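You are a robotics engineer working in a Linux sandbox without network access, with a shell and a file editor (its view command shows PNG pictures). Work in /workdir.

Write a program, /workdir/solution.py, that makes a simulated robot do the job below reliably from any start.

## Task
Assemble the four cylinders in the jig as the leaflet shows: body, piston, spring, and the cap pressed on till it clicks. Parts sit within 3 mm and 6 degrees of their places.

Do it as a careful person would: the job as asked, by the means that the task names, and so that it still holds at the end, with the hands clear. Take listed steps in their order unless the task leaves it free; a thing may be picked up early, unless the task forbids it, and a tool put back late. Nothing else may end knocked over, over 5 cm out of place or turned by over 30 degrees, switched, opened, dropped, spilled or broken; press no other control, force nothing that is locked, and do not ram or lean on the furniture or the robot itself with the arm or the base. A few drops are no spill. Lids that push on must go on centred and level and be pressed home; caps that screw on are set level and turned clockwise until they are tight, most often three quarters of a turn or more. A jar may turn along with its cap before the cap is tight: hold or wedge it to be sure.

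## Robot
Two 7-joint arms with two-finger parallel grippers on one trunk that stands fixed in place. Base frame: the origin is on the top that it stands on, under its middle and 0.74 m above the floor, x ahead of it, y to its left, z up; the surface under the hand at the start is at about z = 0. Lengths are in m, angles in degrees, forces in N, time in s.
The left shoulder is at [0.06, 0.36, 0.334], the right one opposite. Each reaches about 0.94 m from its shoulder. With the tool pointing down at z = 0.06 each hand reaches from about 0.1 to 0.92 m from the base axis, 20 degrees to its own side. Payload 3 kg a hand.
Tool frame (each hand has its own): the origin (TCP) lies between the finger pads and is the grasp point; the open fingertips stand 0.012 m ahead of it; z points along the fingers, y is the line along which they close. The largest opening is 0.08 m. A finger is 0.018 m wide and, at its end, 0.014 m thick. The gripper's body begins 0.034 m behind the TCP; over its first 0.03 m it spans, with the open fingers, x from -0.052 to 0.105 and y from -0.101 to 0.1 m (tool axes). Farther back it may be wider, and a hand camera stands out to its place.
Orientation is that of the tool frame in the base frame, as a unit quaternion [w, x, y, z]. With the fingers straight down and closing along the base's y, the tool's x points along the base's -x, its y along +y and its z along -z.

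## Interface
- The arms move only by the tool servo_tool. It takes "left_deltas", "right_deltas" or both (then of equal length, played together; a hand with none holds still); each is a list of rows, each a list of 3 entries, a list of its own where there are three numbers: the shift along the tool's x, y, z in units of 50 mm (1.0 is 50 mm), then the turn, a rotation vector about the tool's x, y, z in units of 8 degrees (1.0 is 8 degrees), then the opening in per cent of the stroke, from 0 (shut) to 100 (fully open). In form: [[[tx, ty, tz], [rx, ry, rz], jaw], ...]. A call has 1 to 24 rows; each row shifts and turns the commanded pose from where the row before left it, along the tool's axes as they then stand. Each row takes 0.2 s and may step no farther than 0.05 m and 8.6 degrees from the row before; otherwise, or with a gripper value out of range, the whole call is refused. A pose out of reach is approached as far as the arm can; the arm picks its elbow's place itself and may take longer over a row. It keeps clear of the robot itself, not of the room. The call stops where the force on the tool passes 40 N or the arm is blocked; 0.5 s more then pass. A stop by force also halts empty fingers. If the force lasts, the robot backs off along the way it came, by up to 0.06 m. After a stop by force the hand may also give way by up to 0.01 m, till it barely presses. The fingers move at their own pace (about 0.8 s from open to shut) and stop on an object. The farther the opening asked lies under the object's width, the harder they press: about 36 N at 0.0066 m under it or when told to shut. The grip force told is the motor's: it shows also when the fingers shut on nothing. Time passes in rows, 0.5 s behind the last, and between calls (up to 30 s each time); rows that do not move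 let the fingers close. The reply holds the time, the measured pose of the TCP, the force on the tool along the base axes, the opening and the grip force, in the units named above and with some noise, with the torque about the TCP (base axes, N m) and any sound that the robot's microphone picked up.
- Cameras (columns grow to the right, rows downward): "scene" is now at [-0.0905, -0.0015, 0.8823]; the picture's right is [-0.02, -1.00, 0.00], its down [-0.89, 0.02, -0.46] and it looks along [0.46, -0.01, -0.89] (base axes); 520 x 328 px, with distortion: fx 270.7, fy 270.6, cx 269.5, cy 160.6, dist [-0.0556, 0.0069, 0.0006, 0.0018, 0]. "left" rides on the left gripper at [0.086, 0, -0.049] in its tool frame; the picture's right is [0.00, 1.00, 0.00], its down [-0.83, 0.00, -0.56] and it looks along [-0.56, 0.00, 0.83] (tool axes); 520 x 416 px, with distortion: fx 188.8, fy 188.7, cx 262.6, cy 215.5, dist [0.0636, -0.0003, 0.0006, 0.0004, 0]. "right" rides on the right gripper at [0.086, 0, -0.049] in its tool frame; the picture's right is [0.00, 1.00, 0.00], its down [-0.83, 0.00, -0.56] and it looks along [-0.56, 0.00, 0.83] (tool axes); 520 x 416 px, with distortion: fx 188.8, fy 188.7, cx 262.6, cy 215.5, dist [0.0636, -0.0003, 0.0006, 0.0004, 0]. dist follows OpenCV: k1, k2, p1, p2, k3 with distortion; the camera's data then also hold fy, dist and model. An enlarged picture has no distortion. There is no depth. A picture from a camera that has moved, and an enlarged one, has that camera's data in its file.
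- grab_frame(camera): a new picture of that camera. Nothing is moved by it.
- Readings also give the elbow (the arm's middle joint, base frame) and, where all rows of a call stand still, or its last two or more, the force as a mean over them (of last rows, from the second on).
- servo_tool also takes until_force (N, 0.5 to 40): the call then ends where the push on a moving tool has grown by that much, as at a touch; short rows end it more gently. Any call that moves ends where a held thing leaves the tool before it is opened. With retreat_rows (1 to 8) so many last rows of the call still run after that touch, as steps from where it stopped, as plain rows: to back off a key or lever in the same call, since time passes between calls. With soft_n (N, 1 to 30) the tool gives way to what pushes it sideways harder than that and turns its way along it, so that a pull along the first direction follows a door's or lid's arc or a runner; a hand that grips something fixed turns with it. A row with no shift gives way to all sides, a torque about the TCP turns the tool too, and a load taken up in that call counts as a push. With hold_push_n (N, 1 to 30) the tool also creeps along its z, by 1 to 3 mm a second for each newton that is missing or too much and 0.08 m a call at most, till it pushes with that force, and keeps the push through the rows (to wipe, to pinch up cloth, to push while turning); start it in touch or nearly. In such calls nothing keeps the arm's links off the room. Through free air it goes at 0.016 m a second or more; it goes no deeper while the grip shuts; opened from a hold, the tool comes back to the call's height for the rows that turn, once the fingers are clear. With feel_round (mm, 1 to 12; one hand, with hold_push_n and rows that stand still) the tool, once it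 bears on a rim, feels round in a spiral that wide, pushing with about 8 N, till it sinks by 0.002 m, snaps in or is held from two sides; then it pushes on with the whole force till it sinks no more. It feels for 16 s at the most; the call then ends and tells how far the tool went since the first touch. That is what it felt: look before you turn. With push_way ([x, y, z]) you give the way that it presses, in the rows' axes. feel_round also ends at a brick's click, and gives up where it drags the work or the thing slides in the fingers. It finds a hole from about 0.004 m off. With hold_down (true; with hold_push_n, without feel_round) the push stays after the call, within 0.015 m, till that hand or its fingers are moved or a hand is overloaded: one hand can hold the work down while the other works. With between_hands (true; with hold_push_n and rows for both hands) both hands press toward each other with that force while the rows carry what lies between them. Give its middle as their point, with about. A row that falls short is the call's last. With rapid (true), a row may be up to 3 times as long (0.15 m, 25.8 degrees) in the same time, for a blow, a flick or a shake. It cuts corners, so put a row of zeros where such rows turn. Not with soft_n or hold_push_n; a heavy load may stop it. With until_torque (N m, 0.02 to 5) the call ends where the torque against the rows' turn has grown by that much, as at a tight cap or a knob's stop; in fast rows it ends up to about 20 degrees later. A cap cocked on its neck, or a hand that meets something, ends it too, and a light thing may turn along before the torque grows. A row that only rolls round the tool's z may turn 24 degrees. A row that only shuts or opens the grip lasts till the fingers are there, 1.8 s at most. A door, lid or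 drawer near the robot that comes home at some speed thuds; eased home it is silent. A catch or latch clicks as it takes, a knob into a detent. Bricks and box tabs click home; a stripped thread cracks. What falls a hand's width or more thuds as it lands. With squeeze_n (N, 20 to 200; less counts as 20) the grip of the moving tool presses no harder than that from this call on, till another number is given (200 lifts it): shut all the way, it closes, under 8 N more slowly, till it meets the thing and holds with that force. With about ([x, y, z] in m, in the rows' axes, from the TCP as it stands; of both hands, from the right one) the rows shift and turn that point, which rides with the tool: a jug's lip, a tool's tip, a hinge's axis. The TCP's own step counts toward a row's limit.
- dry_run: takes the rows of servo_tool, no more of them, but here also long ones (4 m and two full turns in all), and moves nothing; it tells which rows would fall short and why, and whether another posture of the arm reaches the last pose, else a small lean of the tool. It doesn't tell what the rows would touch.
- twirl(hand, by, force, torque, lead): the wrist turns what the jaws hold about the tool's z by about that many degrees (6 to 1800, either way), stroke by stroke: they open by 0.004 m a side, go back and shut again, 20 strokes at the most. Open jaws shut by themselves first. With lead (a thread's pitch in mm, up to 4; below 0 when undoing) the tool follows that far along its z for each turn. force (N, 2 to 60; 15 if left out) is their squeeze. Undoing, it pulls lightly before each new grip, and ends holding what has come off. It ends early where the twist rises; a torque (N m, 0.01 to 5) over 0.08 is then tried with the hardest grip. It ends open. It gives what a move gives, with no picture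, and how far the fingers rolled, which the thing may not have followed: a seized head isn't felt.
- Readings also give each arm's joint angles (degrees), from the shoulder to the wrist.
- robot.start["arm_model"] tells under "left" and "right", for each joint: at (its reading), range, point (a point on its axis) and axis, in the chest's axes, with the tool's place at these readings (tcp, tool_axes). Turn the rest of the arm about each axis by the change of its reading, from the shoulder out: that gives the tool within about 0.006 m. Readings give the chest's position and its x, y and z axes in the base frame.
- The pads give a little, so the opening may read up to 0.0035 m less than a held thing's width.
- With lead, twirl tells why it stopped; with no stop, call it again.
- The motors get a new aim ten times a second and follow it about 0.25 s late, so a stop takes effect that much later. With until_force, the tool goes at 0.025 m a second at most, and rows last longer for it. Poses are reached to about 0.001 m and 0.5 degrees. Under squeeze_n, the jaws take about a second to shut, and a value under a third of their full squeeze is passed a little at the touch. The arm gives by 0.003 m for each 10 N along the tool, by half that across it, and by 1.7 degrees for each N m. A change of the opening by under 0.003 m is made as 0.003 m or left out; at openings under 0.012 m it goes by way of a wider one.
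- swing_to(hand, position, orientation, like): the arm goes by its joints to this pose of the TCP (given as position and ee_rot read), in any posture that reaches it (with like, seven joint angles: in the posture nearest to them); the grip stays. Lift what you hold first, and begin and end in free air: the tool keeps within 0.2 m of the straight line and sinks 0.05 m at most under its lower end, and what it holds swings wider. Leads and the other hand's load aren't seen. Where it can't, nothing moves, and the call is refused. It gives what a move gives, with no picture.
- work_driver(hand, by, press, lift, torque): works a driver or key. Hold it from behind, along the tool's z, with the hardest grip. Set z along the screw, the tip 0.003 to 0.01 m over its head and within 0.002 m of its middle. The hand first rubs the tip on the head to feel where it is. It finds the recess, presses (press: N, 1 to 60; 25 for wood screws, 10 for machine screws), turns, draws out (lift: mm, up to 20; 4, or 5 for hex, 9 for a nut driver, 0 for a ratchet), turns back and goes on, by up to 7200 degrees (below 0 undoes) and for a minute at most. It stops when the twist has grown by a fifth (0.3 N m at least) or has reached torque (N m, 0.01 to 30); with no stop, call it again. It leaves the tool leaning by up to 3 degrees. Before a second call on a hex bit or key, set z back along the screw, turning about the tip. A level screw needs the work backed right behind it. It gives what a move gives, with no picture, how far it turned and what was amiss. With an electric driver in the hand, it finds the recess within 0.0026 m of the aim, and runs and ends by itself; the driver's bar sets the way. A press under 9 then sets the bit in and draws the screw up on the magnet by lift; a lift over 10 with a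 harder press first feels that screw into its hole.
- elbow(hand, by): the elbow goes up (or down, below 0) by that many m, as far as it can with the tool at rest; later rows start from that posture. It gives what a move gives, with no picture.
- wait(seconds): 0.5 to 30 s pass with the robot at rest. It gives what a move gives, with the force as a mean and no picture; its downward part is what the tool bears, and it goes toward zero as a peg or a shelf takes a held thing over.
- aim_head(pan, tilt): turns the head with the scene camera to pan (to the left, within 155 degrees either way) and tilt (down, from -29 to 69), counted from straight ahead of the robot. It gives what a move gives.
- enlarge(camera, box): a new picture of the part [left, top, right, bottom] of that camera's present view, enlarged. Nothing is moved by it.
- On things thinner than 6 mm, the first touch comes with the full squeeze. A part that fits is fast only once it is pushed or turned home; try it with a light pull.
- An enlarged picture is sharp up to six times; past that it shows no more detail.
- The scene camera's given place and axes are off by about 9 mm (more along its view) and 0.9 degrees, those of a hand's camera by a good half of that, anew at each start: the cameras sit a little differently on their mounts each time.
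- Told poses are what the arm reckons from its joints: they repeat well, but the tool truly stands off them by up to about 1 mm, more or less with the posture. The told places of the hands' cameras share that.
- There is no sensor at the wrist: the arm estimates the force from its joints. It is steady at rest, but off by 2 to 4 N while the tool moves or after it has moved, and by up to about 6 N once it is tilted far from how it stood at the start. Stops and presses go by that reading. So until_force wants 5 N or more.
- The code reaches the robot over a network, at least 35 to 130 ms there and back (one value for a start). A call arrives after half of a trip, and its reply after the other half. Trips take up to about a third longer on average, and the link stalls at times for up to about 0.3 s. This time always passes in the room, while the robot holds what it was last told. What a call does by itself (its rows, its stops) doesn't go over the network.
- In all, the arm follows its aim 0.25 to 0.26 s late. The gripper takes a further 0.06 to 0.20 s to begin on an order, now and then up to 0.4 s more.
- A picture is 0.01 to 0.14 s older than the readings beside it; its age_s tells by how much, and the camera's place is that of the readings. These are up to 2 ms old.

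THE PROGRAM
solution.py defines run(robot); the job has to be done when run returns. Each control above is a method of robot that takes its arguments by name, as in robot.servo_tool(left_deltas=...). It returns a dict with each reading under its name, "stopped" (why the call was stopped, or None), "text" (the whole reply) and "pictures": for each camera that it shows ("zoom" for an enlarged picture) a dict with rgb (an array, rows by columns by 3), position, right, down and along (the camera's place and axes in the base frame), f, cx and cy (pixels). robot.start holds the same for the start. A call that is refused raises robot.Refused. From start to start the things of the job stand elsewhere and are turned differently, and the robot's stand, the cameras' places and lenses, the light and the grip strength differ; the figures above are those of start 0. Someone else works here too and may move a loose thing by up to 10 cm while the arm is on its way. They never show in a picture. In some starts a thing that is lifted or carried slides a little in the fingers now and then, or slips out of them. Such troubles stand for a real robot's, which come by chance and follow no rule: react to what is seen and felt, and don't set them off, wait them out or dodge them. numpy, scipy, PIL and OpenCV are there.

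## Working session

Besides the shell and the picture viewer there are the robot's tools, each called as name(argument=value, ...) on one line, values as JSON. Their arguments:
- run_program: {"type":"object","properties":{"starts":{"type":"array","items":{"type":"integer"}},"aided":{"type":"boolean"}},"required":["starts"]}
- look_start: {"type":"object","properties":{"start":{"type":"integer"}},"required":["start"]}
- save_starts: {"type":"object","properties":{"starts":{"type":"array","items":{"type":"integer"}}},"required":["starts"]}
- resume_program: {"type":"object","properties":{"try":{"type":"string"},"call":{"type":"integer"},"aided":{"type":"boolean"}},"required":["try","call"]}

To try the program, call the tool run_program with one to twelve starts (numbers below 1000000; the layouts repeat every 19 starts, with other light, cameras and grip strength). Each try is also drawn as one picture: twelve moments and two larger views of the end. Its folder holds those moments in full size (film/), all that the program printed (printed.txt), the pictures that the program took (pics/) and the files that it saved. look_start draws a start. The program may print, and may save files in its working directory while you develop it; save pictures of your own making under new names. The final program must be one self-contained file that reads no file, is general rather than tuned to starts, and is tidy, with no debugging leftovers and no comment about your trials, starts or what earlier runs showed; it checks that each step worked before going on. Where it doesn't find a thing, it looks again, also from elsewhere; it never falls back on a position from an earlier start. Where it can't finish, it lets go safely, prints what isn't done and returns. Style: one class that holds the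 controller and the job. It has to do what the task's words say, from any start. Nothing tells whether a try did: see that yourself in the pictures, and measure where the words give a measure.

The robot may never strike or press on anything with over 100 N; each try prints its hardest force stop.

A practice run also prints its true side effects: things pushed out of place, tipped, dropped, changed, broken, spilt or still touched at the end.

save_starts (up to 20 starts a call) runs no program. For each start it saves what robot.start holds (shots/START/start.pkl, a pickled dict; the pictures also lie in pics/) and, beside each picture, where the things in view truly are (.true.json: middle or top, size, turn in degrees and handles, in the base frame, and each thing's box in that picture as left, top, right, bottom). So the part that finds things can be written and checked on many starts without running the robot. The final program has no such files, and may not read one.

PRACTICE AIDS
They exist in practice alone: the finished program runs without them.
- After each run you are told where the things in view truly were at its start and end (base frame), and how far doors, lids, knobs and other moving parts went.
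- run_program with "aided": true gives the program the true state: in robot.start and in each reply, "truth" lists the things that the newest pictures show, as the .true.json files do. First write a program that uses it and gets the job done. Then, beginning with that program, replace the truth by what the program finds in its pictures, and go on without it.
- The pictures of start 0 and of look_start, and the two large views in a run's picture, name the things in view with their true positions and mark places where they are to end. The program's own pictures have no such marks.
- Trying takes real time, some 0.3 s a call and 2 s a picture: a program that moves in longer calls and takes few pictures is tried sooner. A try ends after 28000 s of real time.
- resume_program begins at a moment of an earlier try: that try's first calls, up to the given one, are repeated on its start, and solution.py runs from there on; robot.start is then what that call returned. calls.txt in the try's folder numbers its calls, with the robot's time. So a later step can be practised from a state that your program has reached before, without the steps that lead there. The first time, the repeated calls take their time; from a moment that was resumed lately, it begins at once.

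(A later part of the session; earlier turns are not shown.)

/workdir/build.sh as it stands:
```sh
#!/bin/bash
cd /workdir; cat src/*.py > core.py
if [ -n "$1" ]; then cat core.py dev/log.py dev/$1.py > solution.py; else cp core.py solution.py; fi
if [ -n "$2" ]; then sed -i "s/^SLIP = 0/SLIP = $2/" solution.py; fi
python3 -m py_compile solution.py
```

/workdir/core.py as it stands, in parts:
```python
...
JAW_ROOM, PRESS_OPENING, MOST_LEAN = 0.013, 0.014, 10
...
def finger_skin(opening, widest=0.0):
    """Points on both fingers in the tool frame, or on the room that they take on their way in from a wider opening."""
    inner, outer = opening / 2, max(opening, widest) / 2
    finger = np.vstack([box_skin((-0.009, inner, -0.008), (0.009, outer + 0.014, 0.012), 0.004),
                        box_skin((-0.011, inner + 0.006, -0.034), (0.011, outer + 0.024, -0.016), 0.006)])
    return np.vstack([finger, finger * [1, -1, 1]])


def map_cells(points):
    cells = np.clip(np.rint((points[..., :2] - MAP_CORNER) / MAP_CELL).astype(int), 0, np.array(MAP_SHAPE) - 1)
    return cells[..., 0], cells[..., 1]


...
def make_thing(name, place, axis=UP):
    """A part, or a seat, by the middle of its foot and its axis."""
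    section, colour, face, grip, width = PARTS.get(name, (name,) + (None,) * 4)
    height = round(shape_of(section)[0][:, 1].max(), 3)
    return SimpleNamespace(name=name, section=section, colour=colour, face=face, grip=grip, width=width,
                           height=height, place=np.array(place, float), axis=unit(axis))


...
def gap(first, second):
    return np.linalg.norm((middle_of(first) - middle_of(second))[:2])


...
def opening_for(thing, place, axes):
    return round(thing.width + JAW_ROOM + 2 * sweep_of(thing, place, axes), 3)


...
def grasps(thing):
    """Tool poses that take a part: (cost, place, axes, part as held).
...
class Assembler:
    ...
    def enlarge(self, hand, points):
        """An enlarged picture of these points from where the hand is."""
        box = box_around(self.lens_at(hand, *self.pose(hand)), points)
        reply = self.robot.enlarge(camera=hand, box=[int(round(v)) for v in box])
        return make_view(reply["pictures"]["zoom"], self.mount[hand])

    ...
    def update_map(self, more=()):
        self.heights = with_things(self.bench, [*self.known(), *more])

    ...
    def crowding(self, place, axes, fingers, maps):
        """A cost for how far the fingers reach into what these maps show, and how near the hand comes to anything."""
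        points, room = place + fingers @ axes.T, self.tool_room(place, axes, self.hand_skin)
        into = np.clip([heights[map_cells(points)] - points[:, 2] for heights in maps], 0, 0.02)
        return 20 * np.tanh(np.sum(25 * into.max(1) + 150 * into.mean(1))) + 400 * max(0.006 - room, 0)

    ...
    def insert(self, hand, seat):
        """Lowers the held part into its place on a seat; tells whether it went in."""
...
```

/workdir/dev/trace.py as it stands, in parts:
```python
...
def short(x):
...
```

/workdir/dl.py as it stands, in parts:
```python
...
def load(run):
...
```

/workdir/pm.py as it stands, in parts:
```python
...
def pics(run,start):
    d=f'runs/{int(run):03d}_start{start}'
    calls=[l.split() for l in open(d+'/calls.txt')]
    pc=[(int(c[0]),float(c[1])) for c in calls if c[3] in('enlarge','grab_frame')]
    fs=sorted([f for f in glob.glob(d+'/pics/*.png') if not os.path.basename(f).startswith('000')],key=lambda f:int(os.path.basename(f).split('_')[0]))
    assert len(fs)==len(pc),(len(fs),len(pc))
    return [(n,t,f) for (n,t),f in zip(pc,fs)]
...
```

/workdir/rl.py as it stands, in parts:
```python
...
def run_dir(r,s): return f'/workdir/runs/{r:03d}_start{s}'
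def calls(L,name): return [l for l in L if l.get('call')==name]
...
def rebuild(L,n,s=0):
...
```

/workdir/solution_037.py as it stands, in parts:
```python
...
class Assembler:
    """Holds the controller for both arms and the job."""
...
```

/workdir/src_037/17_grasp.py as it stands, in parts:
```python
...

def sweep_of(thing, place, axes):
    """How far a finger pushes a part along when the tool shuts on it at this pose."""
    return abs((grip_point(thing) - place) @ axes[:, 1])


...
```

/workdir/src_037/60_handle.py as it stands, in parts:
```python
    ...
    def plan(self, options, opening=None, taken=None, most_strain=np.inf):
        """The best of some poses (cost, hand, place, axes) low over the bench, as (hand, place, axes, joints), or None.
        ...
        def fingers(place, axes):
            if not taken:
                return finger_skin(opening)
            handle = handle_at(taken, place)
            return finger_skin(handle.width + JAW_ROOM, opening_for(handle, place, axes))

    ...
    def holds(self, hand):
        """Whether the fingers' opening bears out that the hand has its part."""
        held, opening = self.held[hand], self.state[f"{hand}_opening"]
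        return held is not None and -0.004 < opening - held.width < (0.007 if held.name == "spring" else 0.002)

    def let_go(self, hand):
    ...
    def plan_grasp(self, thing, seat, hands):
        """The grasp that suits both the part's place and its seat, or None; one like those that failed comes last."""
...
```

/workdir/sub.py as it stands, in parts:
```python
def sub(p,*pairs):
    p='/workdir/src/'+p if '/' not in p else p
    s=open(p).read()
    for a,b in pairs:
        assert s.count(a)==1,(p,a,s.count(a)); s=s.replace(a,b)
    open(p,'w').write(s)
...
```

View /workdir/o.png

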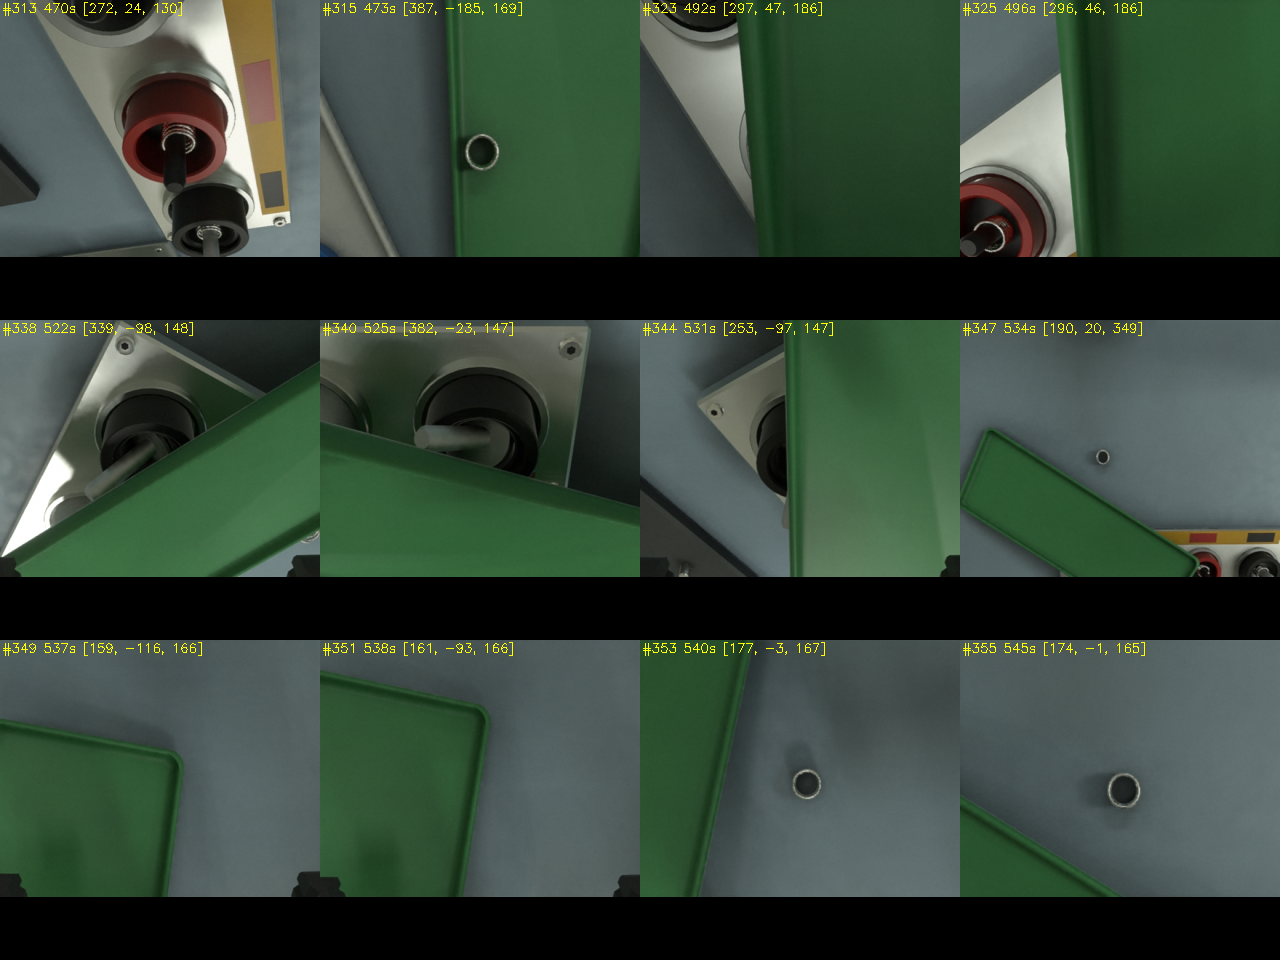

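```bash
cd /workdir && python3 - <<'E'
from pm import pics
import json,numpy as np
for n,t,f in pics(38,207):
    if n>290:
        j=json.load(open(f[:-3]+'json')); p=np.round(np.array(j['position'])*1e3).astype(int)
        print(f"{n}:{p[0]},{p[1]},{p[2]}",end=' ')
E
python3 pm.py 38 207 290 440 6; grep -n "spring" runs/039_start207/trace.txt | grep -v "plan_grasp\|line_up" | cut -c1-230 | head -30
```

```text
297:300,14,186 299:251,28,178 305:251,28,182 307:486,94,276 318:298,-54,186 322:494,42,349 324:478,144,217 332:278,188,217 340:298,-55,186 342:300,-140,139 348:298,-140,143 353:514,132,166 362:491,170,349 364:476,148,217 367:512,131,167 377:490,171,350 379:478,147,217 382:511,131,167 393:490,171,350 395:477,150,217 398:512,131,166 409:490,170,349 411:477,148,218 414:493,40,350 416:479,144,216 419:341,172,348 421:339,46,168 424:492,301,350 427:342,43,350 429:343,43,167 432:340,299,351 438:492,-80,350 441:343,-82,348 444:493,-210,349 448:490,424,350 451:193,170,398 454:192,40,350 457:340,421,350 460:193,299,460 463:191,422,461 467:342,-212,349 470:193,-81,347 473:193,-209,400 476:493,-341,350 479:342,-342,349 482:193,-340,459 485:494,-460,348 488:341,-461,348 491:192,-459,458 494:297,83,207 496:300,14,204 498:300,-54,206 500:300,-121,205 504:232,81,300 505:232,82,300 507:383,81,299 508:383,81,299 510:531,81,351 511:531,81,351 513:532,210,299 514:532,210,299 516:381,212,300 517:381,212,300 519:232,211,301 520:233,211,301 522:230,341,350 523:230,341,350 525:381,341,299 526:382,341,299 528:531,341,302 529:531,341,302 531:532,461,299 532:532,461,299 534:380,461,298 535:380,461,298 537:262,409,301 538:262,409,301 545:516,127,166 559:490,171,350 561:477,149,217 565:512,131,167 575:491,170,350 577:478,147,217 580:492,41,349 582:478,145,218 585:340,172,348 587:342,46,167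 590:492,303,351 593:344,42,351 595:343,42,168 598:342,300,350 604:493,-79,350 607:343,-82,348 610:494,-212,350 614:489,421,350 617:190,173,401 622:191,40,350 625:341,421,348 630:193,300,460 633:191,423,460 638:344,-211,349 641:193,-80,349 644:193,-209,400 647:493,-340,350 650:343,-342,350 653:192,-340,458 656:492,-461,348 659:342,-460,348 662:190,-461,456 665:298,82,205 667:300,13,205 669:300,-52,206 671:299,-122,205 675:343,42,330 676:343,42,330 678:493,41,330 679:493,41,330 681:511,113,330 682:511,114,330 684:570,194,380 685:570,194,380 687:491,171,329 688:491,171,329 690:342,173,330 691:342,173,330 693:341,301,330 694:342,301,330 696:492,302,329 697:492,302,329 699:565,309,380 700:565,309,380 702:566,414,380 703:566,414,380 705:491,421,330 706:491,421,330 708:342,420,330 709:342,420,330 713:491,170,350 715:477,148,216 718:492,40,349 720:478,144,216 723:341,173,350 725:340,45,166 728:494,301,351 731:341,42,350 733:341,42,166 736:343,301,349 740:494,-82,351 743:343,-81,348 746:493,-210,349 750:491,423,350 753:191,172,399 758:192,40,350 761:343,421,351 766:194,300,462 769:191,422,458 774:343,-212,349 777:193,-81,348 780:192,-210,400 783:494,-341,351 786:343,-340,349 789:192,-340,460 792:493,-460,348 795:342,-459,348 798:191,-460,458 801:297,82,208 803:300,13,205 805:298,-54,205 807:300,-122,206 813:152,0,269 814:152,0,269 816:302,1,270 817:302,1,270 819:452,2,272 820:452,2,271 822:450,132,269 823:450,132,269 825:301,130,269 826:301,130,269 828:152,130,272 829:152,130,272 833:203,205,380 834:203,205,380 836:302,261,270 837:302,261,270 839:452,261,270 840:452,261,270 842:451,381,270 843:451,381,270 845:301,381,269 846:301,381,269 848:225,399,381 849:225,399,381 854:515,129,166 868:491,170,350 870:478,147,218 872:511,131,167 882:490,170,350 884:477,148,218 887:493,42,349 889:478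,144,217 893:491,171,350 895:478,148,216 898:511,130,167 903:491,171,351 905:478,149,216 908:493,41,351 910:478,145,216 913:341,172,349 915:341,46,167 918:493,300,352 921:340,42,351 923:340,42,167 926:341,301,348 930:492,-80,350 933:343,-82,349 936:493,-210,349 940:489,423,350 943:190,173,400 946:191,40,350 949:341,421,352 952:193,299,460 955:191,422,462 959:343,-209,350 962:194,-82,348 965:193,-208,401 968:492,-340,351 971:343,-341,351 974:192,-341,458 977:493,-461,347 980:342,-460,349 983:192,-460,457 986:298,82,205 988:300,14,205 990:301,-54,205 992:299,-122,205 997:311,141,331 998:311,141,330 1000:462,141,330 1001:462,141,330 1003:541,170,380 1004:540,170,379 1006:545,282,331 1007:545,282,331 1009:462,270,329 1010:462,270,330 1012:311,272,330 1013:312,272,330 1015:312,401,331 1016:312,401,331 1018:462,400,330 1019:462,400,330 1021:546,398,330 1022:545,398,330 1024:610,521,331 1025:610,521,331 1027:461,521,329 1028:461,521,329 1030:311,522,329 1031:311,522,329 1037:314,-180,329 1038:314,-180,329 1040:464,-181,329 1041:464,-181,329 1043:541,-204,380 1044:541,-204,380 1046:537,-318,378 1047:537,-318,378 1051:463,-311,329 1052:463,-311,329 1054:313,-309,328 1055:313,-309,328 1057:313,-440,329 1058:313,-440,329 1060:462,-441,329 1061:462,-441,329 1063:548,-432,329 1064:548,-432,329 1066:551,-538,330 1067:551,-538,330 1069:462,-560,328 1070:462,-560,328 1077:313,-561,329 1078:313,-560,329 1084:493,-211,348 1087:493,-341,350 1090:493,-461,348 1093:492,-81,350 1096:343,-211,348 1099:343,-342,350 1102:343,-461,349 1105:344,-80,349 1107:342,39,167 1113:494,41,350 1115:478,144,216 1118:342,41,350 1120:340,41,167 1123:492,172,350 1125:477,149,216 1129:192,-209,400 1132:194,-340,459 1135:193,-461,458 1138:194,-81,348 1144:341,170,349 1147:191,42,350 1150:491,302,353 1153:191,171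,398 1158:342,301,350 1161:490,422,349 1164:192,301,460 1167:342,420,351 1170:191,422,460 1173:301,-121,208 1175:299,-53,206 1177:300,15,205 1179:298,82,206 1183:350,-401,171 1194:297,82,185 1201:493,-210,348 1203:428,-192,165 1205:449,-272,164 1208:503,-157,164 1211:382,-124,165 1213:426,-191,169 1221:300,82,185 1223:257,7,143 1229:255,9,146 1232:300,82,202 1246:418,-391,168 1256:300,13,186 1258:376,-30,141 1264:375,-29,141 1267:300,13,202 1280:485,-379,170 1290:300,-54,186 1292:359,-115,141 1298:359,-115,143 1301:299,-55,203 106:    #260-264 t=387 cpu0.3 measure[left, [<spring [344.7, 42.7, 0.0] ax[0.0, 0.0, 1.0]>], 0.0180, 180.0000, q[49, 25, -8, 143, -81, 7, -58]] -> [<spring [343.8, 42.2, 0.0] ax[0.0, 0.0, 1.0]>] | off truth [0.8, 0.2, 0.0] tilt 0
109:    #264-272 t=405 cpu0.1 grip[<spring [343.8, 42.2, 0.0] ax[0.0, 0.0, 1.0]>, left, [346.8, 42.2, 15.7], R(yaw 0 tilt -10), q[72, 26, -19, 151, 5, -2, 51]] -> None held <spring [5.5, 0.0, 16.3] ax[-0.17, 0.0, -0.98]> holds Tru
110:  #260-272 t=405 cpu1.9 pick[<spring [344.7, 42.7, 0.0] ax[0.0, 0.0, 1.0]>, 0] -> left held <spring [5.5, 0.0, 16.3] ax[-0.17, 0.0, -0.98]> holds True
115:  #279-309 t=464 cpu2.4 search_seats[left, spring, [277.0, 20.7, 149.7]] -> None stacks [2, 2, 2, 2] clicked []
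116:      #314-316 t=476 cpu0.2 measure[left, [<spring [341.1, 41.5, 0.0] ax[0.0, 0.0, 1.0]>], 0.0180, -48.5545] -> None
117:    #314-316 t=476 cpu0.2 examine[left, spring, [341.1, 41.5, 15.0]] -> None nothing
118:      #322-324 t=485 cpu0.2 measure[left, [<spring [341.2, 45.5, 0.0] ax[0.0, 0.0, 1.0]>], 0.0180, -48.1802] -> None
119:    #322-324 t=485 cpu0.2 examine[left, spring, [341.2, 45.5, 15.0]] -> None nothing
120:      #394-396 t=584 cpu0.3 measure[right, [<spring [299.1, 13.6, 39.0] ax[0.0, 0.0, 1.0]>], 0.0180, 57.3828] -> None
121:    #394-396 t=584 cpu0.3 examine[right, spring, [299.1, 13.6, 34.0]] -> None nothing
122:      #396-398 t=586 cpu0.3 measure[right, [<spring [298.6, 81.7, 39.0] ax[0.0, 0.0, 1.0]>], 0.0180, 61.6232] -> [<spring [306.6, 67.7, 46.0] ax[-0.9, 0.44, 0.0]>] | off truth [-1.7, 1.8, 1.0] tilt 106
123:    #396-398 t=586 cpu0.3 examine[right, spring, [298.6, 81.7, 34.0]] -> None <spring [306.6, 67.7, 46.0] ax[-0.9, 0.44, 0.0]> | off truth [-1.7, 1.8, 1.0] tilt 106
124:  #309-398 t=586 cpu4.8 search_lost[spring, [277.0, 20.7, 149.7]] -> None found
127:    #398-400 t=590 cpu0.3 measure[right, [<spring [306.6, 67.7, 46.0] ax[-0.9, 0.44, 0.0]>], 0.0180, 139.0011, q[53, 23, 6, 136, 45, 25, -123]] -> [<spring [308.1, 66.8, 46.0] ax[-0.88, 0.47, 0.0]>] | off truth [-0.1, 1.1, 1.0
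130:    #400-407 t=609 cpu0.1 grip[<spring [308.1, 66.8, 46.0] ax[-0.88, 0.47, 0.0]>, right, [307.8, 66.3, 56.2], R(yaw -33 tilt 42), q[43, 27, 7, 129, 57, 48, 33]] -> None held <spring [3.7, -0.6, 16.5] ax[-0.74, 0.09, -0.66]> ho
131:  #398-407 t=609 cpu2.2 pick[<spring [306.6, 67.7, 46.0] ax[-0.9, 0.44, 0.0]>, 0] -> right held <spring [3.7, -0.6, 16.5] ax[-0.74, 0.09, -0.66]> holds True
133:  #407-412 t=619 cpu0.4 put_down[right] -> None held <spring [3.7, -0.6, 16.5] ax[-0.74, 0.09, -0.66]> tilt -22 lean 27 at [499.4, -60.5, 18.5]
134:  #412-413 t=621 cpu0.0 search_seats[right, spring, [499.4, -60.5, 18.5]] -> None stacks [2, 2, 2, 2] clicked []
135:      #416-418 t=628 cpu0.3 measure[right, [<spring [507.7, -57.7, 0.0] ax[0.0, 0.0, 1.0]>], 0.0180, 34.0311] -> [<spring [506.8, -57.0, 0.0] ax[0.0, 0.0, 1.0]>]
136:    #416-418 t=628 cpu0.4 examine[right, spring, [507.7, -57.7, 15.0]] -> None <spring [506.8, -57.0, 0.0] ax[0.0, 0.0, 1.0]>
137:  #413-418 t=628 cpu0.5 search_lost[spring, [499.4, -60.5, 18.5]] -> None found
140:    #418-420 t=632 cpu0.4 measure[right, [<spring [238.4, 199.7, 0.0] ax[0.0, 0.0, 1.0]>], 0.0180, 105.0000, q[71, 38, 1, 116, -1, 26, -32]] -> [<spring [238.5, 199.8, 0.0] ax[0.0, 0.0, 1.0]>]
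143:    #420-426 t=645 cpu0.0 grip[<spring [238.5, 199.8, 0.0] ax[0.0, 0.0, 1.0]>, right, [238.5, 199.8, 14.3], R(yaw 60 tilt 0), q[72, 38, 0, 116, -1, 26, 13]] -> None held <spring [0.0, 0.0, 14.7] ax[-0.0, -0.01, -1.0]> holds Tr
144:  #418-426 t=645 cpu1.8 pick[<spring [238.4, 199.7, 0.0] ax[0.0, 0.0, 1.0]>, 0] -> right held <spring [0.0, 0.0, 14.7] ax[-0.0, -0.01, -1.0]> holds True
152:    #436-438 t=660 cpu0.2 measure[right, [<spring [146.1, 27.4, 0.0] ax[0.0, 0.0, 1.0]>], 0.0180, 60.0000, q[72, 27, 2, 134, 8, 48, 8]] -> [<spring [145.6, 26.9, 0.0] ax[0.0, 0.0, 1.0]>]
155:    #438-444 t=672 cpu0.0 grip[<spring [145.6, 26.9, 0.0] ax[0.0, 0.0, 1.0]>, right, [145.6, 26.9, 17.2], R(yaw 60 tilt 30), q[73, 27, 2, 134, 8, 48, 8]] -> None held <spring [-8.7, -0.0, 14.4] ax[0.51, 0.0, -0.86]> holds True
156:  #436-444 t=672 cpu2.6 pick[<spring [146.1, 27.4, 0.0] ax[0.0, 0.0, 1.0]>, 1] -> right held <spring [-8.7, -0.0, 14.4] ax[0.51, 0.0, -0.86]> holds True
164:    #454-456 t=687 cpu0.3 measure[right, [<spring [506.8, -57.0, 0.0] ax[0.0, 0.0, 1.0]>], 0.0180, -0.0000, q[35, 33, -1, 127, 1, 20, 33]] -> [<spring [507.6, -56.5, 0.0] ax[0.0, 0.0, 1.0]>]
167:    #456-462 t=699 cpu0.0 grip[<spring [507.6, -56.5, 0.0] ax[0.0, 0.0, 1.0]>, right, [507.6, -56.5, 14.3], R(yaw 0 tilt 0), q[35, 33, -1, 126, 1, 20, 33]] -> None held <spring [0.3, -0.0, 14.4] ax[-0.01, 0.01, -1.0]> holds Tr
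168:  #454-462 t=699 cpu1.5 pick[<spring [506.8, -57.0, 0.0] ax[0.0, 0.0, 1.0]>, 2] -> right held <spring [0.3, -0.0, 14.4] ax[-0.01, 0.01, -1.0]> holds True
```

View /workdir/o.png

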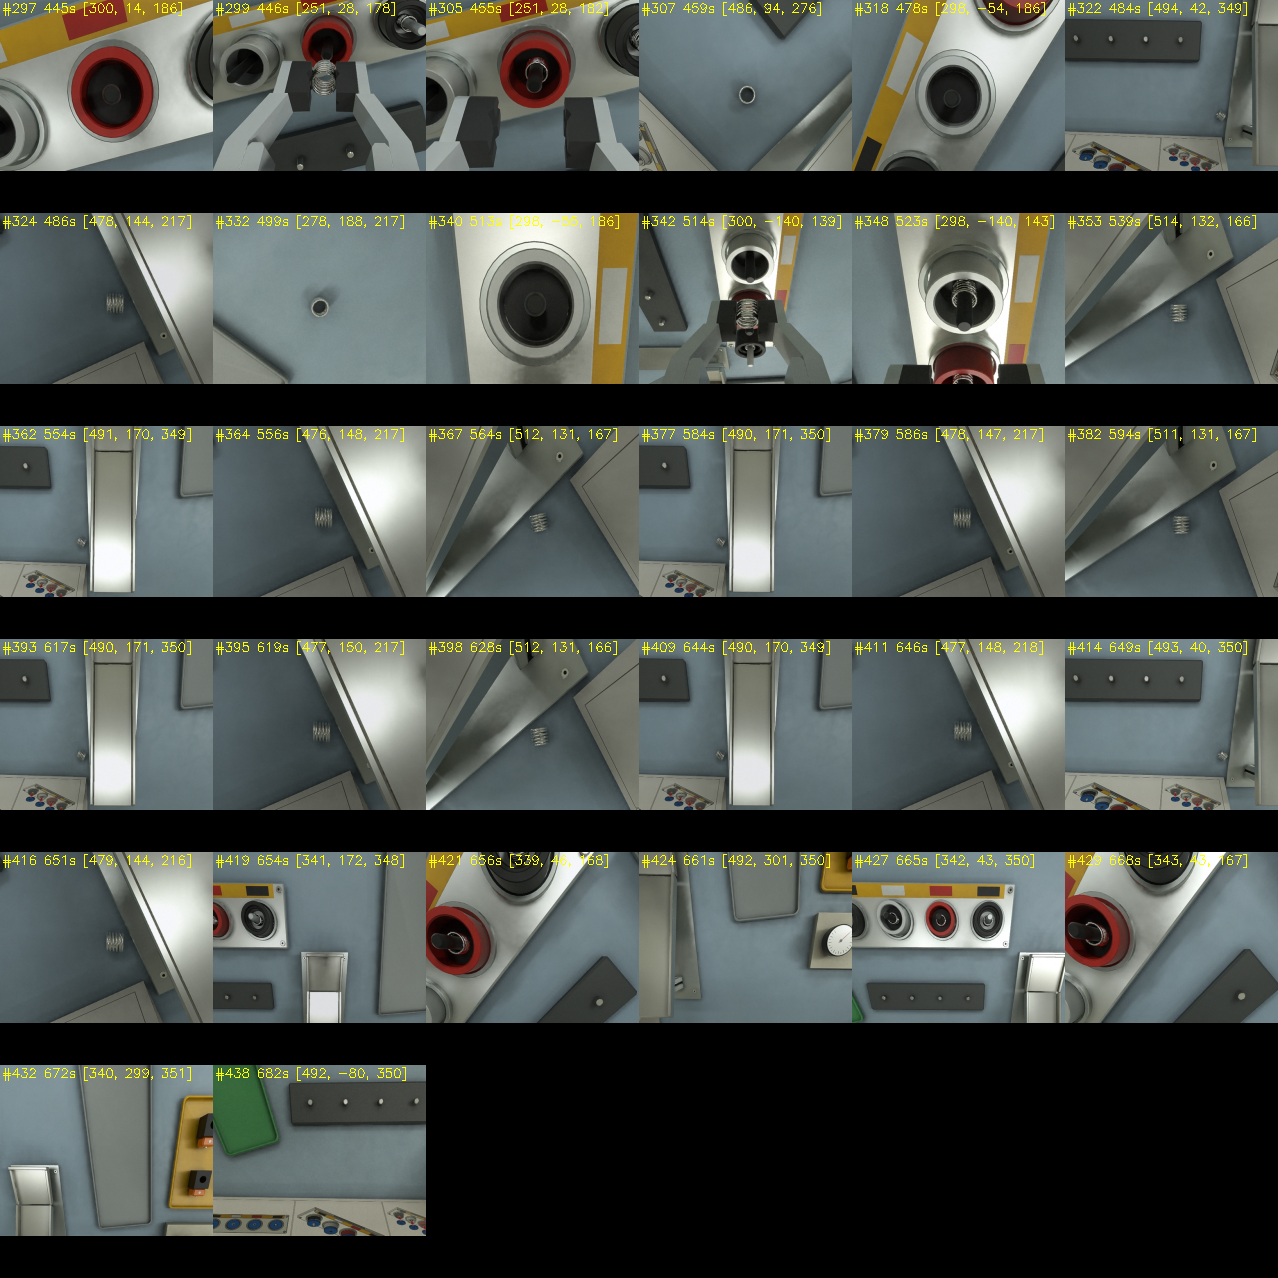

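```bash
cd /workdir && sed -n '305,322p;353,362p;367,377p' runs/038_start207/calls.txt | awk '{printf "%s:%s:%s ", $1,$2,substr($4,1,5)}'; echo; cat > dev/probe.py <<'E'

def run(robot):
    s = robot.start
    print(s['text'][:900])
    for cam in ('left', 'right', 'scene'):
        r = robot.grab_frame(camera=cam)
    print([(t['name'], t['centre'], t['tilt']) for t in r['truth'] if 'spring' in t['name'] or 'tray' in t['name']])
E
./build.sh probe; python3 - <<'E'
import pickle,glob,numpy as np,sys
sys.path.insert(0,'.')
import core
from types import SimpleNamespace
res=[]
for f in sorted(glob.glob('runs/03[4-9]_start*/log.pkl')):
    fh=open(f,'rb'); st={}
    while True:
        try: e=pickle.load(fh)
        except Exception: break
        if e.get('reply'): st[e['n']]=e['state']
        if e.get('note') and e.get('call')=='grip' and e['args'][0].name=='spring':
            th,h=e['args'][0],e['args'][1]
            ops=[st[n][h+'_opening'] for n in range(e['n0']+1,e['n']+1) if n in st and st[n][h+'_grip_force']>15]
            if ops: res.append((th.axis[2]>0.7, round(ops[0]*1e3,1), round(ops[-1]*1e3,1), round(abs(th.axis@e['args'][3][:,1]),2),f[5:17],e['n']))
for s in (True,False):
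    v=sorted(r[1] for r in res if r[0]==s); print(s,len(v),np.percentile(v,[0,5,25,50,75,95,99,100]))
    print([r[1:] for r in res if r[0]==s and (r[1]>14.0 or r[1]<11.5)][:40])
E
```

```text
305:455.4:enlar 306:458.6:servo 307:458.6:enlar 308:460.4:servo 309:461.4:servo 310:463.7:swing 311:465.3:servo 312:466.7:servo 313:470.2:servo 314:472.0:servo 315:473.6:servo 316:476.0:servo 317:478.4:servo 318:478.4:enlar 319:480.3:servo 320:481.4:servo 321:484.0:servo 322:484.0:enlar 353:539.4:enlar 354:541.3:servo 355:543.0:servo 356:545.3:servo 357:546.0:servo 358:547.6:servo 359:548.8:servo 360:549.9:servo 361:553.8:servo 362:553.9:enlar 367:564.1:enlar 368:566.9:servo 369:568.6:servo 370:572.3:servo 371:573.1:servo 372:574.6:servo 373:576.2:servo 374:577.4:servo 375:582.8:servo 376:583.5:servo 377:583.6:enlar 
True 149 [ 0.  12.3 12.5 13.  13.1 13.3 13.3 13.4]
[(0.0, 0.0, np.float64(0.0), '036_start144', 649), (0.0, 0.0, np.float64(0.0), '036_start147', 1473), (0.0, 0.0, np.float64(0.0), '037_start155', 344)]
False 28 [11.8   12.    12.1   12.2   12.4   12.985 16.95  18.3  ]
[(18.3, 12.0, np.float64(0.0), '036_start149', 483)]
```

resume_program(try="038_start205", call=321, aided=true)

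```text
start 205: the program ran to its end; ended at 490 s after 3 calls; force stops 0; side effects: cy pistons is still touched; cy spring1 is still touched; picture: runs/040_start205/film.png
truly, at the start (base frame, m): black cylinder body middle [0.368, 0.28, 0.041], turned -90.0 degrees; small silver piston middle [0.385, -0.151, 0.024], turned -90.0 degrees; red cylinder body middle [0.397, 0.395, 0.017], turned -105.0 degrees; large black piston middle [0.265, -0.151, 0.024], turned -90.0 degrees; large black piston middle [0.445, -0.151, 0.024], turned -90.0 degrees; return spring middle [0.436, 0.209, 0.007], turned 90.0 degrees; black cylinder body middle [0.327, 0.414, 0.017], turned -105.0 degrees; small silver piston middle [0.325, -0.151, 0.024], turned -90.0 degrees; return spring middle [0.46, 0.048, 0.007], turned 86.0 degrees; blue end cap middle [0.253, -0.334, 0.01], turned -71.0 degrees; blue end cap middle [0.317, -0.312, 0.01], turned -71.0 degrees; blue end cap middle [0.382, -0.29, 0.01], turned -71.0 degrees; blue end cap middle [0.446, -0.269, 0.01], turned -71.0 degrees; leaflet middle [0.642, 0.02, 0.133], turned -90.0 degrees; pressure gauge middle [0.473, 0.537, 0.027], turned -90.0 degrees; green air coupling middle [0.473, 0.593, 0.027], turned -90.0 degrees
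truly, at the end (base frame, m): black cylinder body middle [0.298, 0.183, 0.027], turned -105.0 degrees; small silver piston middle [0.298, -0.023, 0.037], turned -61.0 degrees; red cylinder body middle [0.298, 0.113, 0.027], turned -119.0 degrees; large black piston middle [0.297, 0.113, 0.037], turned -75.0 degrees; return spring middle [0.391, -0.182, 0.049], turned -157.0 degrees; silver cylinder body middle [0.298, 0.047, 0.027], turned -59.0 degrees; large black piston middle [0.298, 0.047, 0.037], turned -45.0 degrees; black cylinder body middle [0.297, -0.022, 0.027], turned -45.0 degrees; small silver piston middle [0.298, 0.183, 0.037], turned -60.0 degrees; return spring middle [0.46, 0.048, 0.007], turned 86.0 degrees; blue end cap middle [0.253, -0.334, 0.01], turned -71.0 degrees; blue end cap middle [0.317, -0.312, 0.01], turned -71.0 degrees; blue end cap middle [0.382, -0.29, 0.01], turned -71.0 degrees; blue end cap middle [0.446, -0.269, 0.01], turned -71.0 degrees; long green tray middle [0.356, -0.146, 0.043], turned -90.0 degrees; long white tray middle [0.35, -0.301, 0.005], turned -71.0 degrees
time: 489.2
left_position: [0.3552, 0.3599, 0.6863]
left_ee_rot: [-0.001, 0.003, 1.0, 0.0]
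left_ft_force: [-1.7, 1.4, 0.4]
left_moment: [-0.15, -0.21, -0.07]
left_opening: 0.08
left_grip_force: 0.1
left_joint angles: [-0.2, -31.9, 0.1, 94.9, 0.1, 117.1, -0.4]
left_elbow: [-0.0369, 0.36, 0.6459]
right_position: [0.39, -0.1835, 0.0565]
right_ee_rot: [0.0, 0.001, 1.0, 0.0]
right_ft_force: [1.6, -2.2, -2.5]
right_moment: [0.11, -0.02, -0.01]
right_opening: 0.0152
right_grip_force: 25.2
right_joint angles: [47.4, 11.6, -15.1, 159.0, 17.2, 10.2, 15.8]
right_elbow: [0.1719, -0.27, 0.6281]
right joints allow a turn about the tool's z of: [140.0, -290.0]
chest position: [-0.0001, -0.0, 0.334]
chest axes: [[1.0, 0.0, 0.0], [0.0, 1.0, 0.0], [0.0, 0.0, 1.0]]
head pan, tilt: [-2.2, 62.4]
[('return spring', [0.391, -0.182, 0.049], 1), ('return spring', [0.46, 0.048, 0.007], 90), ('long green tray', [0.356, -0.146, 0.043], 1), ('long white tray', [0.35, -0.301, 0.005], 0)]
```

```bash
cd /workdir && python3 - <<'E'
import pickle,glob,numpy as np,sys
import core
res=[]
for f in sorted(glob.glob('runs/03[1-9]_start*/log.pkl')):
    fh=open(f,'rb'); st={}
    while True:
        try: e=pickle.load(fh)
        except Exception: break
        if e.get('reply'): st[e['n']]=e['state']
        if e.get('note') and e.get('call')=='grip':
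            th,h=e['args'][0],e['args'][1]
            ops=[st[n][h+'_opening'] for n in range(e['n0']+1,e['n']+1) if n in st and st[n][h+'_grip_force']>15]
            if ops and ops[0]>0.002: res.append((th.name.split()[-1],th.axis[2]>0.7,round(th.width*1e3), round((ops[0]-th.width)*1e3,1), round((ops[-1]-th.width)*1e3,1),f[5:17],e['n']))
for k in sorted(set(r[:3] for r in res)):
    v=sorted(r[3] for r in res if r[:3]==k); print(k,len(v),np.percentile(v,[0,2,50,98,100]).round(1),[r[3:] for r in res if r[:3]==k and r[3]>0][:8])
import json
seen={}
for f in glob.glob('shots/*/pics/*.true.json'):
    j=json.load(open(f)); j=j if isinstance(j,list) else j.get('things',j)
    for t in j:
        seen.setdefault(t['name'],t)
for n,t in seen.items():
    if any(w in n for w in ('leaflet','chute','ramp','holder','feed','tray','jig')): print({k:v for k,v in t.items() if k not in('box',)})
print(list(seen))
E
```

```text
('body', np.False_, 40) 20 [-1.8 -1.7 -1.2 -0.4 -0.4] []
('body', np.True_, 40) 241 [-2.  -1.9 -1.1 -0.6 -0.6] []
('cap', np.False_, 40) 59 [-2.3 -2.2 -1.4 -0.8 -0.7] []
('cap', np.True_, 40) 241 [-2.6 -2.2 -1.5 -0.9 -0.7] []
('piston', np.False_, 8) 19 [-1.7 -1.7 -1.4 -1.1 -1.1] []
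('piston', np.False_, 23) 2 [-1.4 -1.4 -1.3 -1.2 -1.2] []
('piston', np.False_, 29) 6 [-2.  -2.  -1.3  7.8  8.8] [(np.float64(8.8), np.float64(8.8), '033_start127', 510)]
('piston', np.True_, 8) 230 [-1.5 -1.4 -1.2 -1.  -0.8] []
('spring', np.False_, 14) 43 [-2.2 -2.  -1.8  0.1  4.3] [(4.3, -2.0, '036_start149', 483)]
('spring', np.True_, 14) 225 [-2.  -1.8 -1.  -0.7 -0.6] []
{'name': 'leaflet', 'centre': [0.642, -0.08, 0.133], 'size': [0.42, 0.193, 0.265], 'yaw': -90.0, 'tilt': 0, 'foot_top_z': [0.0, 0.265]}
{'name': 'long green tray', 'centre': [0.398, -0.441, 0.005], 'size': [0.09, 0.26, 0.01], 'yaw': -89.0, 'tilt': 0, 'foot_top_z': [0.0, 0.01]}
{'name': 'long grey tray', 'centre': [0.463, 0.366, 0.005], 'size': [0.1, 0.24, 0.01], 'yaw': -100.0, 'tilt': 0, 'foot_top_z': [0.0, 0.01]}
{'name': 'spring holder', 'centre': [0.424, 0.054, 0.009], 'size': [0.21, 0.048, 0.018], 'yaw': -84.0, 'tilt': 0, 'foot_top_z': [0.0, 0.018]}
{'name': 'long white tray', 'centre': [0.333, -0.573, 0.005], 'size': [0.09, 0.29, 0.01], 'yaw': -98.0, 'tilt': 0, 'foot_top_z': [0.0, 0.01]}
['black cylinder body', 'small silver piston', 'return spring', 'red cylinder body', 'large black piston', 'silver cylinder body', 'blue end cap', 'pressure gauge', 'leaflet', 'green air coupling', 'long green tray', 'exhaust silencer', 'long grey tray', 'spring holder', 'long white tray']
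```

```bash
cd /workdir && cat t97.py; cat rl.py | head -70; grep -n "grip\[<spring" runs/039_start205/trace.txt | cut -c1-200
```

```text
from rl import *
import time
def real_hit(ch,th):
    h=handle_at(th,ch[1]); p=ch[1]+finger_skin(opening_for(h,*ch[1:3]))@ch[2].T
    return bool(((p[:,0]<0.565)&(p[:,1]<-0.340)&(p[:,2]<0.011)&((p[:,0]>0.561)|(p[:,1]>-0.344))).any())
for r,s,n in ((34,138,355),(31,34,381),(31,101,306),(33,124,551)):
    L=load(run_dir(r,s)); a=rebuild(L,n,s)
    c=[c for c in calls(L,'grip') if c['n0']==n][0]; th=make_thing(c['args'][0].name,c['args'][0].place,c['args'][0].axis)
    a.parts=[p for p in a.parts if gap(p,th)>0.005]; a.update_map()
    for k in range(5):
        t0=time.time(); ch=a.plan_grasp(th,2,HANDS); h=handle_at(th,ch[1]); held=as_held(h,*ch[1:3])
        print(s,short(ch[:3]),'grip',h.grip,'crowd %.1f'%a.crowding(*ch[1:3],finger_skin(h.width+JAW_ROOM,opening_for(h,*ch[1:3])),[a.heights]),'lean',round(lean_left(held)),'cost',round(righting_cost(held),1),round(time.time()-t0,1),real_hit(ch,th) if s==138 else ''); a.failed_grasps.append(ch)
from t12 import *
import core,glob,os
exec(open('/workdir/dev/trace.py').read().split('def run')[0])
def run_dir(r,s): return f'/workdir/runs/{r:03d}_start{s}'
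def calls(L,name): return [l for l in L if l.get('call')==name]
def pics(L,c,tag=None):
    M={l['hand']:l['mount'] for l in L if l.get('note') and 'mount' in l}; out=[]
    for l in L:
        if 'pic' in l and c['n0']<l['n']<=c['n'] and (tag is None or l['tag']==tag):
            v=make_view(l['pic'],M.get(l['cam'],np.zeros(6))); v.l=l; out.append(v)
    return out
def tool(l,h):
    w,x,y,z=l['state'][h+'_ee_rot']; return np.array(l['state'][h+'_position']),Rotation.from_quat([x,y,z,w]).as_matrix()
def draw(v,things,s=1):
    im=bgr(v,s); p,_=outline(things,v.place)
    for u in project(v,p): cv2.circle(im,tuple(np.int32(np.rint(((u+0.5)*s-0.5)*16))),8,(0,0,255),-1,cv2.LINE_AA,4)
    return im
def nearest(l,th):
    c=[t for t in l['truth'] or [] if NAMES.get(t['name'])==th.name]
    return min(c,key=lambda t:np.linalg.norm(t['centre']-middle_of(th))) if c else None
class Fake:
    class Refused(Exception): pass
    def __init__(s,k): s.start=pickle.load(open(f'/workdir/shots/{k%19}/start.pkl','rb'))
def rebuild(L,n,s=0):
    "an Assembler as it was after robot call n"
    a=Assembler(Fake(s))
    for l in L:
        if l['n']>n: break
        if l.get('reply'): a.state=l['state']
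        if 'mount' in l: a.mount[l['hand']]=l['mount']; a.jig[l['hand']]=l['jig']
        if 'bench' in l: a.bench=np.float32(l['bench'])
        if 'call' in l: a.parts,a.stacks,a.seats=l['parts'],l['stacks'],l['seats']
    a.update_map(); return a
111:    #279-285 t=432 cpu0.0 grip[<spring [367.7, 72.6, 0.0] ax[0.0, 0.0, 1.0]>, right, [367.7, 72.6, 14.3], R(yaw -15 tilt 0), q[55, 32, 0, 128, 0, 19, 69]] -> None held <spring [0.3, 0.0, 15.2] ax[
123:    #299-305 t=463 cpu0.0 grip[<spring [435.2, 209.4, 0.0] ax[0.0, 0.0, 1.0]>, right, [435.2, 209.4, 16.7], R(yaw 75 tilt -20), q[51, 47, 7, 106, 14, 8, -34]] -> None held <spring [5.9, 0.0, 14.6]
136:    #317-324 t=492 cpu0.0 grip[<spring [389.1, -182.9, 4.0] ax[0.0, 0.0, 1.0]>, right, [389.1, -182.9, 18.3], R(yaw 0 tilt 0), q[38, 20, -4, 157, 23, 4, 11]] -> None held <spring [-0.0, 0.0, 19.2]
148:    #338-346 t=529 cpu0.1 grip[<spring [465.9, 47.9, 7.0] ax[-0.99, 0.14, 0.0]>, right, [458.9, 48.9, 17.2], R(yaw 172 tilt 42), q[32, 38, 19, 121, -99, 44, -37]] -> None held <spring [-1.4, 0.0, 
161:    #361-368 t=574 cpu0.1 grip[<spring [501.9, 61.2, 0.0] ax[0.0, 0.0, 1.0]>, right, [501.9, 61.2, 14.3], R(yaw 15 tilt 0), q[44, 41, 0, 111, 1, 28, 28]] -> None held <spring [0.1, -0.0, 14.8] ax[
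```

```bash
cd /workdir && cat > t104.py <<'E'
from rl import *
L=load(run_dir(39,205)); n=317; a=rebuild(L,n,205)
c=[c for c in calls(L,'grip') if c['n0']==n][0]; th=make_thing(c['args'][0].name,c['args'][0].place,c['args'][0].axis)
a.parts=[p for p in a.parts if gap(p,th)>0.005]; a.update_map()
ys=np.arange(-0.215,-0.165,0.0025); P=np.c_[np.full_like(ys,0.389),ys,0*ys]
print(np.round(ys*1e3,1)); print(np.round(a.bench[map_cells(P)]*1e3,1)); print(np.round(a.heights[map_cells(P)]*1e3,1))
rows=[]
for cost,place,axes,held in grasps(th):
    o=opening_for(th,place,axes)
    c1=a.crowding(place,axes,finger_skin(th.width+JAW_ROOM,o),[a.heights]); c2=a.crowding(place,axes,finger_skin(th.width,o),[a.heights])
    rows.append((cost+c1,cost+c2,cost,short(axes),short(place-th.place)))
for k in (0,1):
    for r in sorted(rows,key=lambda r:r[k])[:40:4]: print(np.round(r[:3],1),*r[3:])
    print()
E
python3 t104.py
```

```text
[-215.  -212.5 -210.  -207.5 -205.  -202.5 -200.  -197.5 -195.  -192.5 -190.  -187.5 -185.  -182.5 -180.  -177.5 -175.  -172.5 -170.  -167.5]
[ 0.  0.  0.  0.  0.  0.  0.  0. 11. 11. 11.  4.  4.  4.  4.  4.  4.  4.  4.  4.]
[ 0.  0.  0.  0.  0.  0.  1.  6. 11. 11. 11.  6.  4.  4.  4.  4.  4.  4.  4.  4.]
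[0.  2.7 0. ] R(yaw 0 tilt 0) [0.0, 0.0, 14.3]
[0.5 3.  0.5] R(yaw 0 tilt 15) [0.0, 0.0, 16.2]
[0.7 3.1 0.7] R(yaw 180 tilt -20) [0.0, 0.0, 16.7]
[0.8 3.4 0.8] R(yaw 180 tilt 0) [3.0, 0.0, 14.3]
[1.  3.4 1. ] R(yaw 0 tilt 30) [0.0, 0.0, 17.2]
[1. 1. 1.] R(yaw -90 tilt 30) [0.0, 0.0, 17.2]
[1.1 1.1 1.1] R(yaw 90 tilt -10) [0.0, 3.0, 15.7]
[1.2 3.7 1.2] R(yaw 0 tilt 15) [3.0, 0.0, 16.2]
[1.3 1.3 1.2] R(yaw 90 tilt 15) [0.0, 3.0, 16.2]
[1.3 1.7 1.3] R(yaw 180 tilt -10) [0.0, 0.0, 19.7]

[0.7 0.7 0.7] R(yaw 90 tilt -20) [0.0, 0.0, 16.7]
[1. 1. 1.] R(yaw -90 tilt 30) [0.0, 0.0, 17.2]
[1.3 1.3 1.2] R(yaw 90 tilt 15) [0.0, 3.0, 16.2]
[1.  1.4 1. ] R(yaw 0 tilt 0) [0.0, 0.0, 18.3]
[1.4 1.4 1. ] R(yaw 30 tilt 0) [0.0, 0.0, 18.3]
[1.4 1.4 1. ] R(yaw -30 tilt 0) [0.0, 0.0, 18.3]
[1.4 1.4 1. ] R(yaw 90 tilt 0) [0.0, 0.0, 18.3]
[1.4 1.4 1. ] R(yaw 60 tilt 0) [0.0, 0.0, 18.3]
[1.4 1.4 1. ] R(yaw -135 tilt 0) [0.0, 0.0, 18.3]
[1.4 1.4 1. ] R(yaw -60 tilt 0) [0.0, 0.0, 18.3]
```

```bash
cd /workdir && python3 - <<'E'
from sub import sub
sub('60_handle.py', ("return finger_skin(handle.width + JAW_ROOM, opening_for(handle, place, axes))", "return finger_skin(handle.width + 0.002, opening_for(handle, place, axes))"),
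("""        \"\"\"Whether the fingers' opening bears out that the hand has its part.\"\"\"
        held, opening = self.held[hand], self.state[f"{hand}_opening"]
        return held is not None and -0.004 < opening - held.width < (0.007 if held.name == "spring" else 0.002)
""", """        \"\"\"Whether the fingers' opening bears out that the hand has its part, and nothing else along with it.\"\"\"
        held, opening = self.held[hand], self.state[f"{hand}_opening"]
        return held is not None and held.width - 0.004 < opening < span_of(held) + 0.0003
"""))
sub('17_grasp.py', ("""def sweep_of(""", '''def span_of(held):
    """How wide a held part is between the fingers; a spring may lie askew there."""
    askew = abs(held.axis[1]) * (held.name == "spring")
    return held.width * np.sqrt(max(1 - askew ** 2, 0)) + held.height * askew


def sweep_of('''))
E
./build.sh trace; cat > t105.py <<'E'
from rl import *
import importlib.util
sp=importlib.util.spec_from_file_location('old','solution_037.py'); old=importlib.util.module_from_spec(sp); sp.loader.exec_module(old)
for s in map(int,sys.argv[2:]):
    L=load(run_dir(int(sys.argv[1]),s))
    for c in calls(L,'grip'):
        n=c['n0']; a=rebuild(L,n,s); th=make_thing(c['args'][0].name,c['args'][0].place,c['args'][0].axis); hand=c['args'][1]
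        a.parts=[p for p in a.parts if gap(p,th)>0.005]; a.update_map()
        seat=[k for k in calls(L,'pick') if k['n']>=c['n']][0]['args'][1]
        new=a.plan_grasp(th,seat,[hand])
        a.plan=lambda *x,**k: old.Assembler.plan(a,*x,**k)
        was=a.plan_grasp(th,seat,[hand])
        if np.linalg.norm(new[1]-was[1])>1e-4 or abs(new[2]-was[2]).max()>1e-3: print(s,n,short(th)[:45],short(was[2]),short(was[1]-th.place),'->',short(new[2]),short(new[1]-th.place),flush=True)
E
(python3 t105.py 37 152 153 154 155 156 157 > a.txt &  python3 t105.py 37 158 159 160 161 162 163 > b.txt; wait; cat a.txt b.txt)
```

```text
156 341 <spring [445.5, -216.5, 0.0] ax[0.0, 0.0, 1.0 R(yaw -135 tilt 0) [0.0, 0.0, 18.3] -> R(yaw -120 tilt 15) [0.0, 0.0, 20.2]
158 344 <spring [313.2, -172.8, 4.0] ax[0.0, 0.0, 1.0 R(yaw 0 tilt 0) [0.0, 0.0, 14.3] -> R(yaw -75 tilt 42) [0.0, 0.0, 17.2]
163 321 <spring [293.6, -100.3, 0.0] ax[0.0, 0.0, 1.0 R(yaw -150 tilt 0) [0.0, 0.0, 18.3] -> R(yaw -150 tilt 15) [0.0, 0.0, 20.2]
```

```bash
cd /workdir && cat > dev/probe.py <<'E'

def run(robot):
    s = robot.start
    print([l for l in s['text'].split('\n') if l.startswith(('stop', 'left_pos', 'left_ee', 'left_ft', 'left_op', 'right_pos', 'right_ee', 'right_ft', 'right_op'))], s['stopped'])
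    for cam in ('left', 'right', 'scene'):
        r = robot.grab_frame(camera=cam)
        print([(t['name'], t['centre'], t['tilt'], t['yaw']) for t in r['truth'] if 'spring' in t['name'] or 'leaf' in t['name']])
    robot.enlarge(camera='scene', box=[130, 50, 300, 160])
E
./build.sh probe
```

```text
(no output)
```

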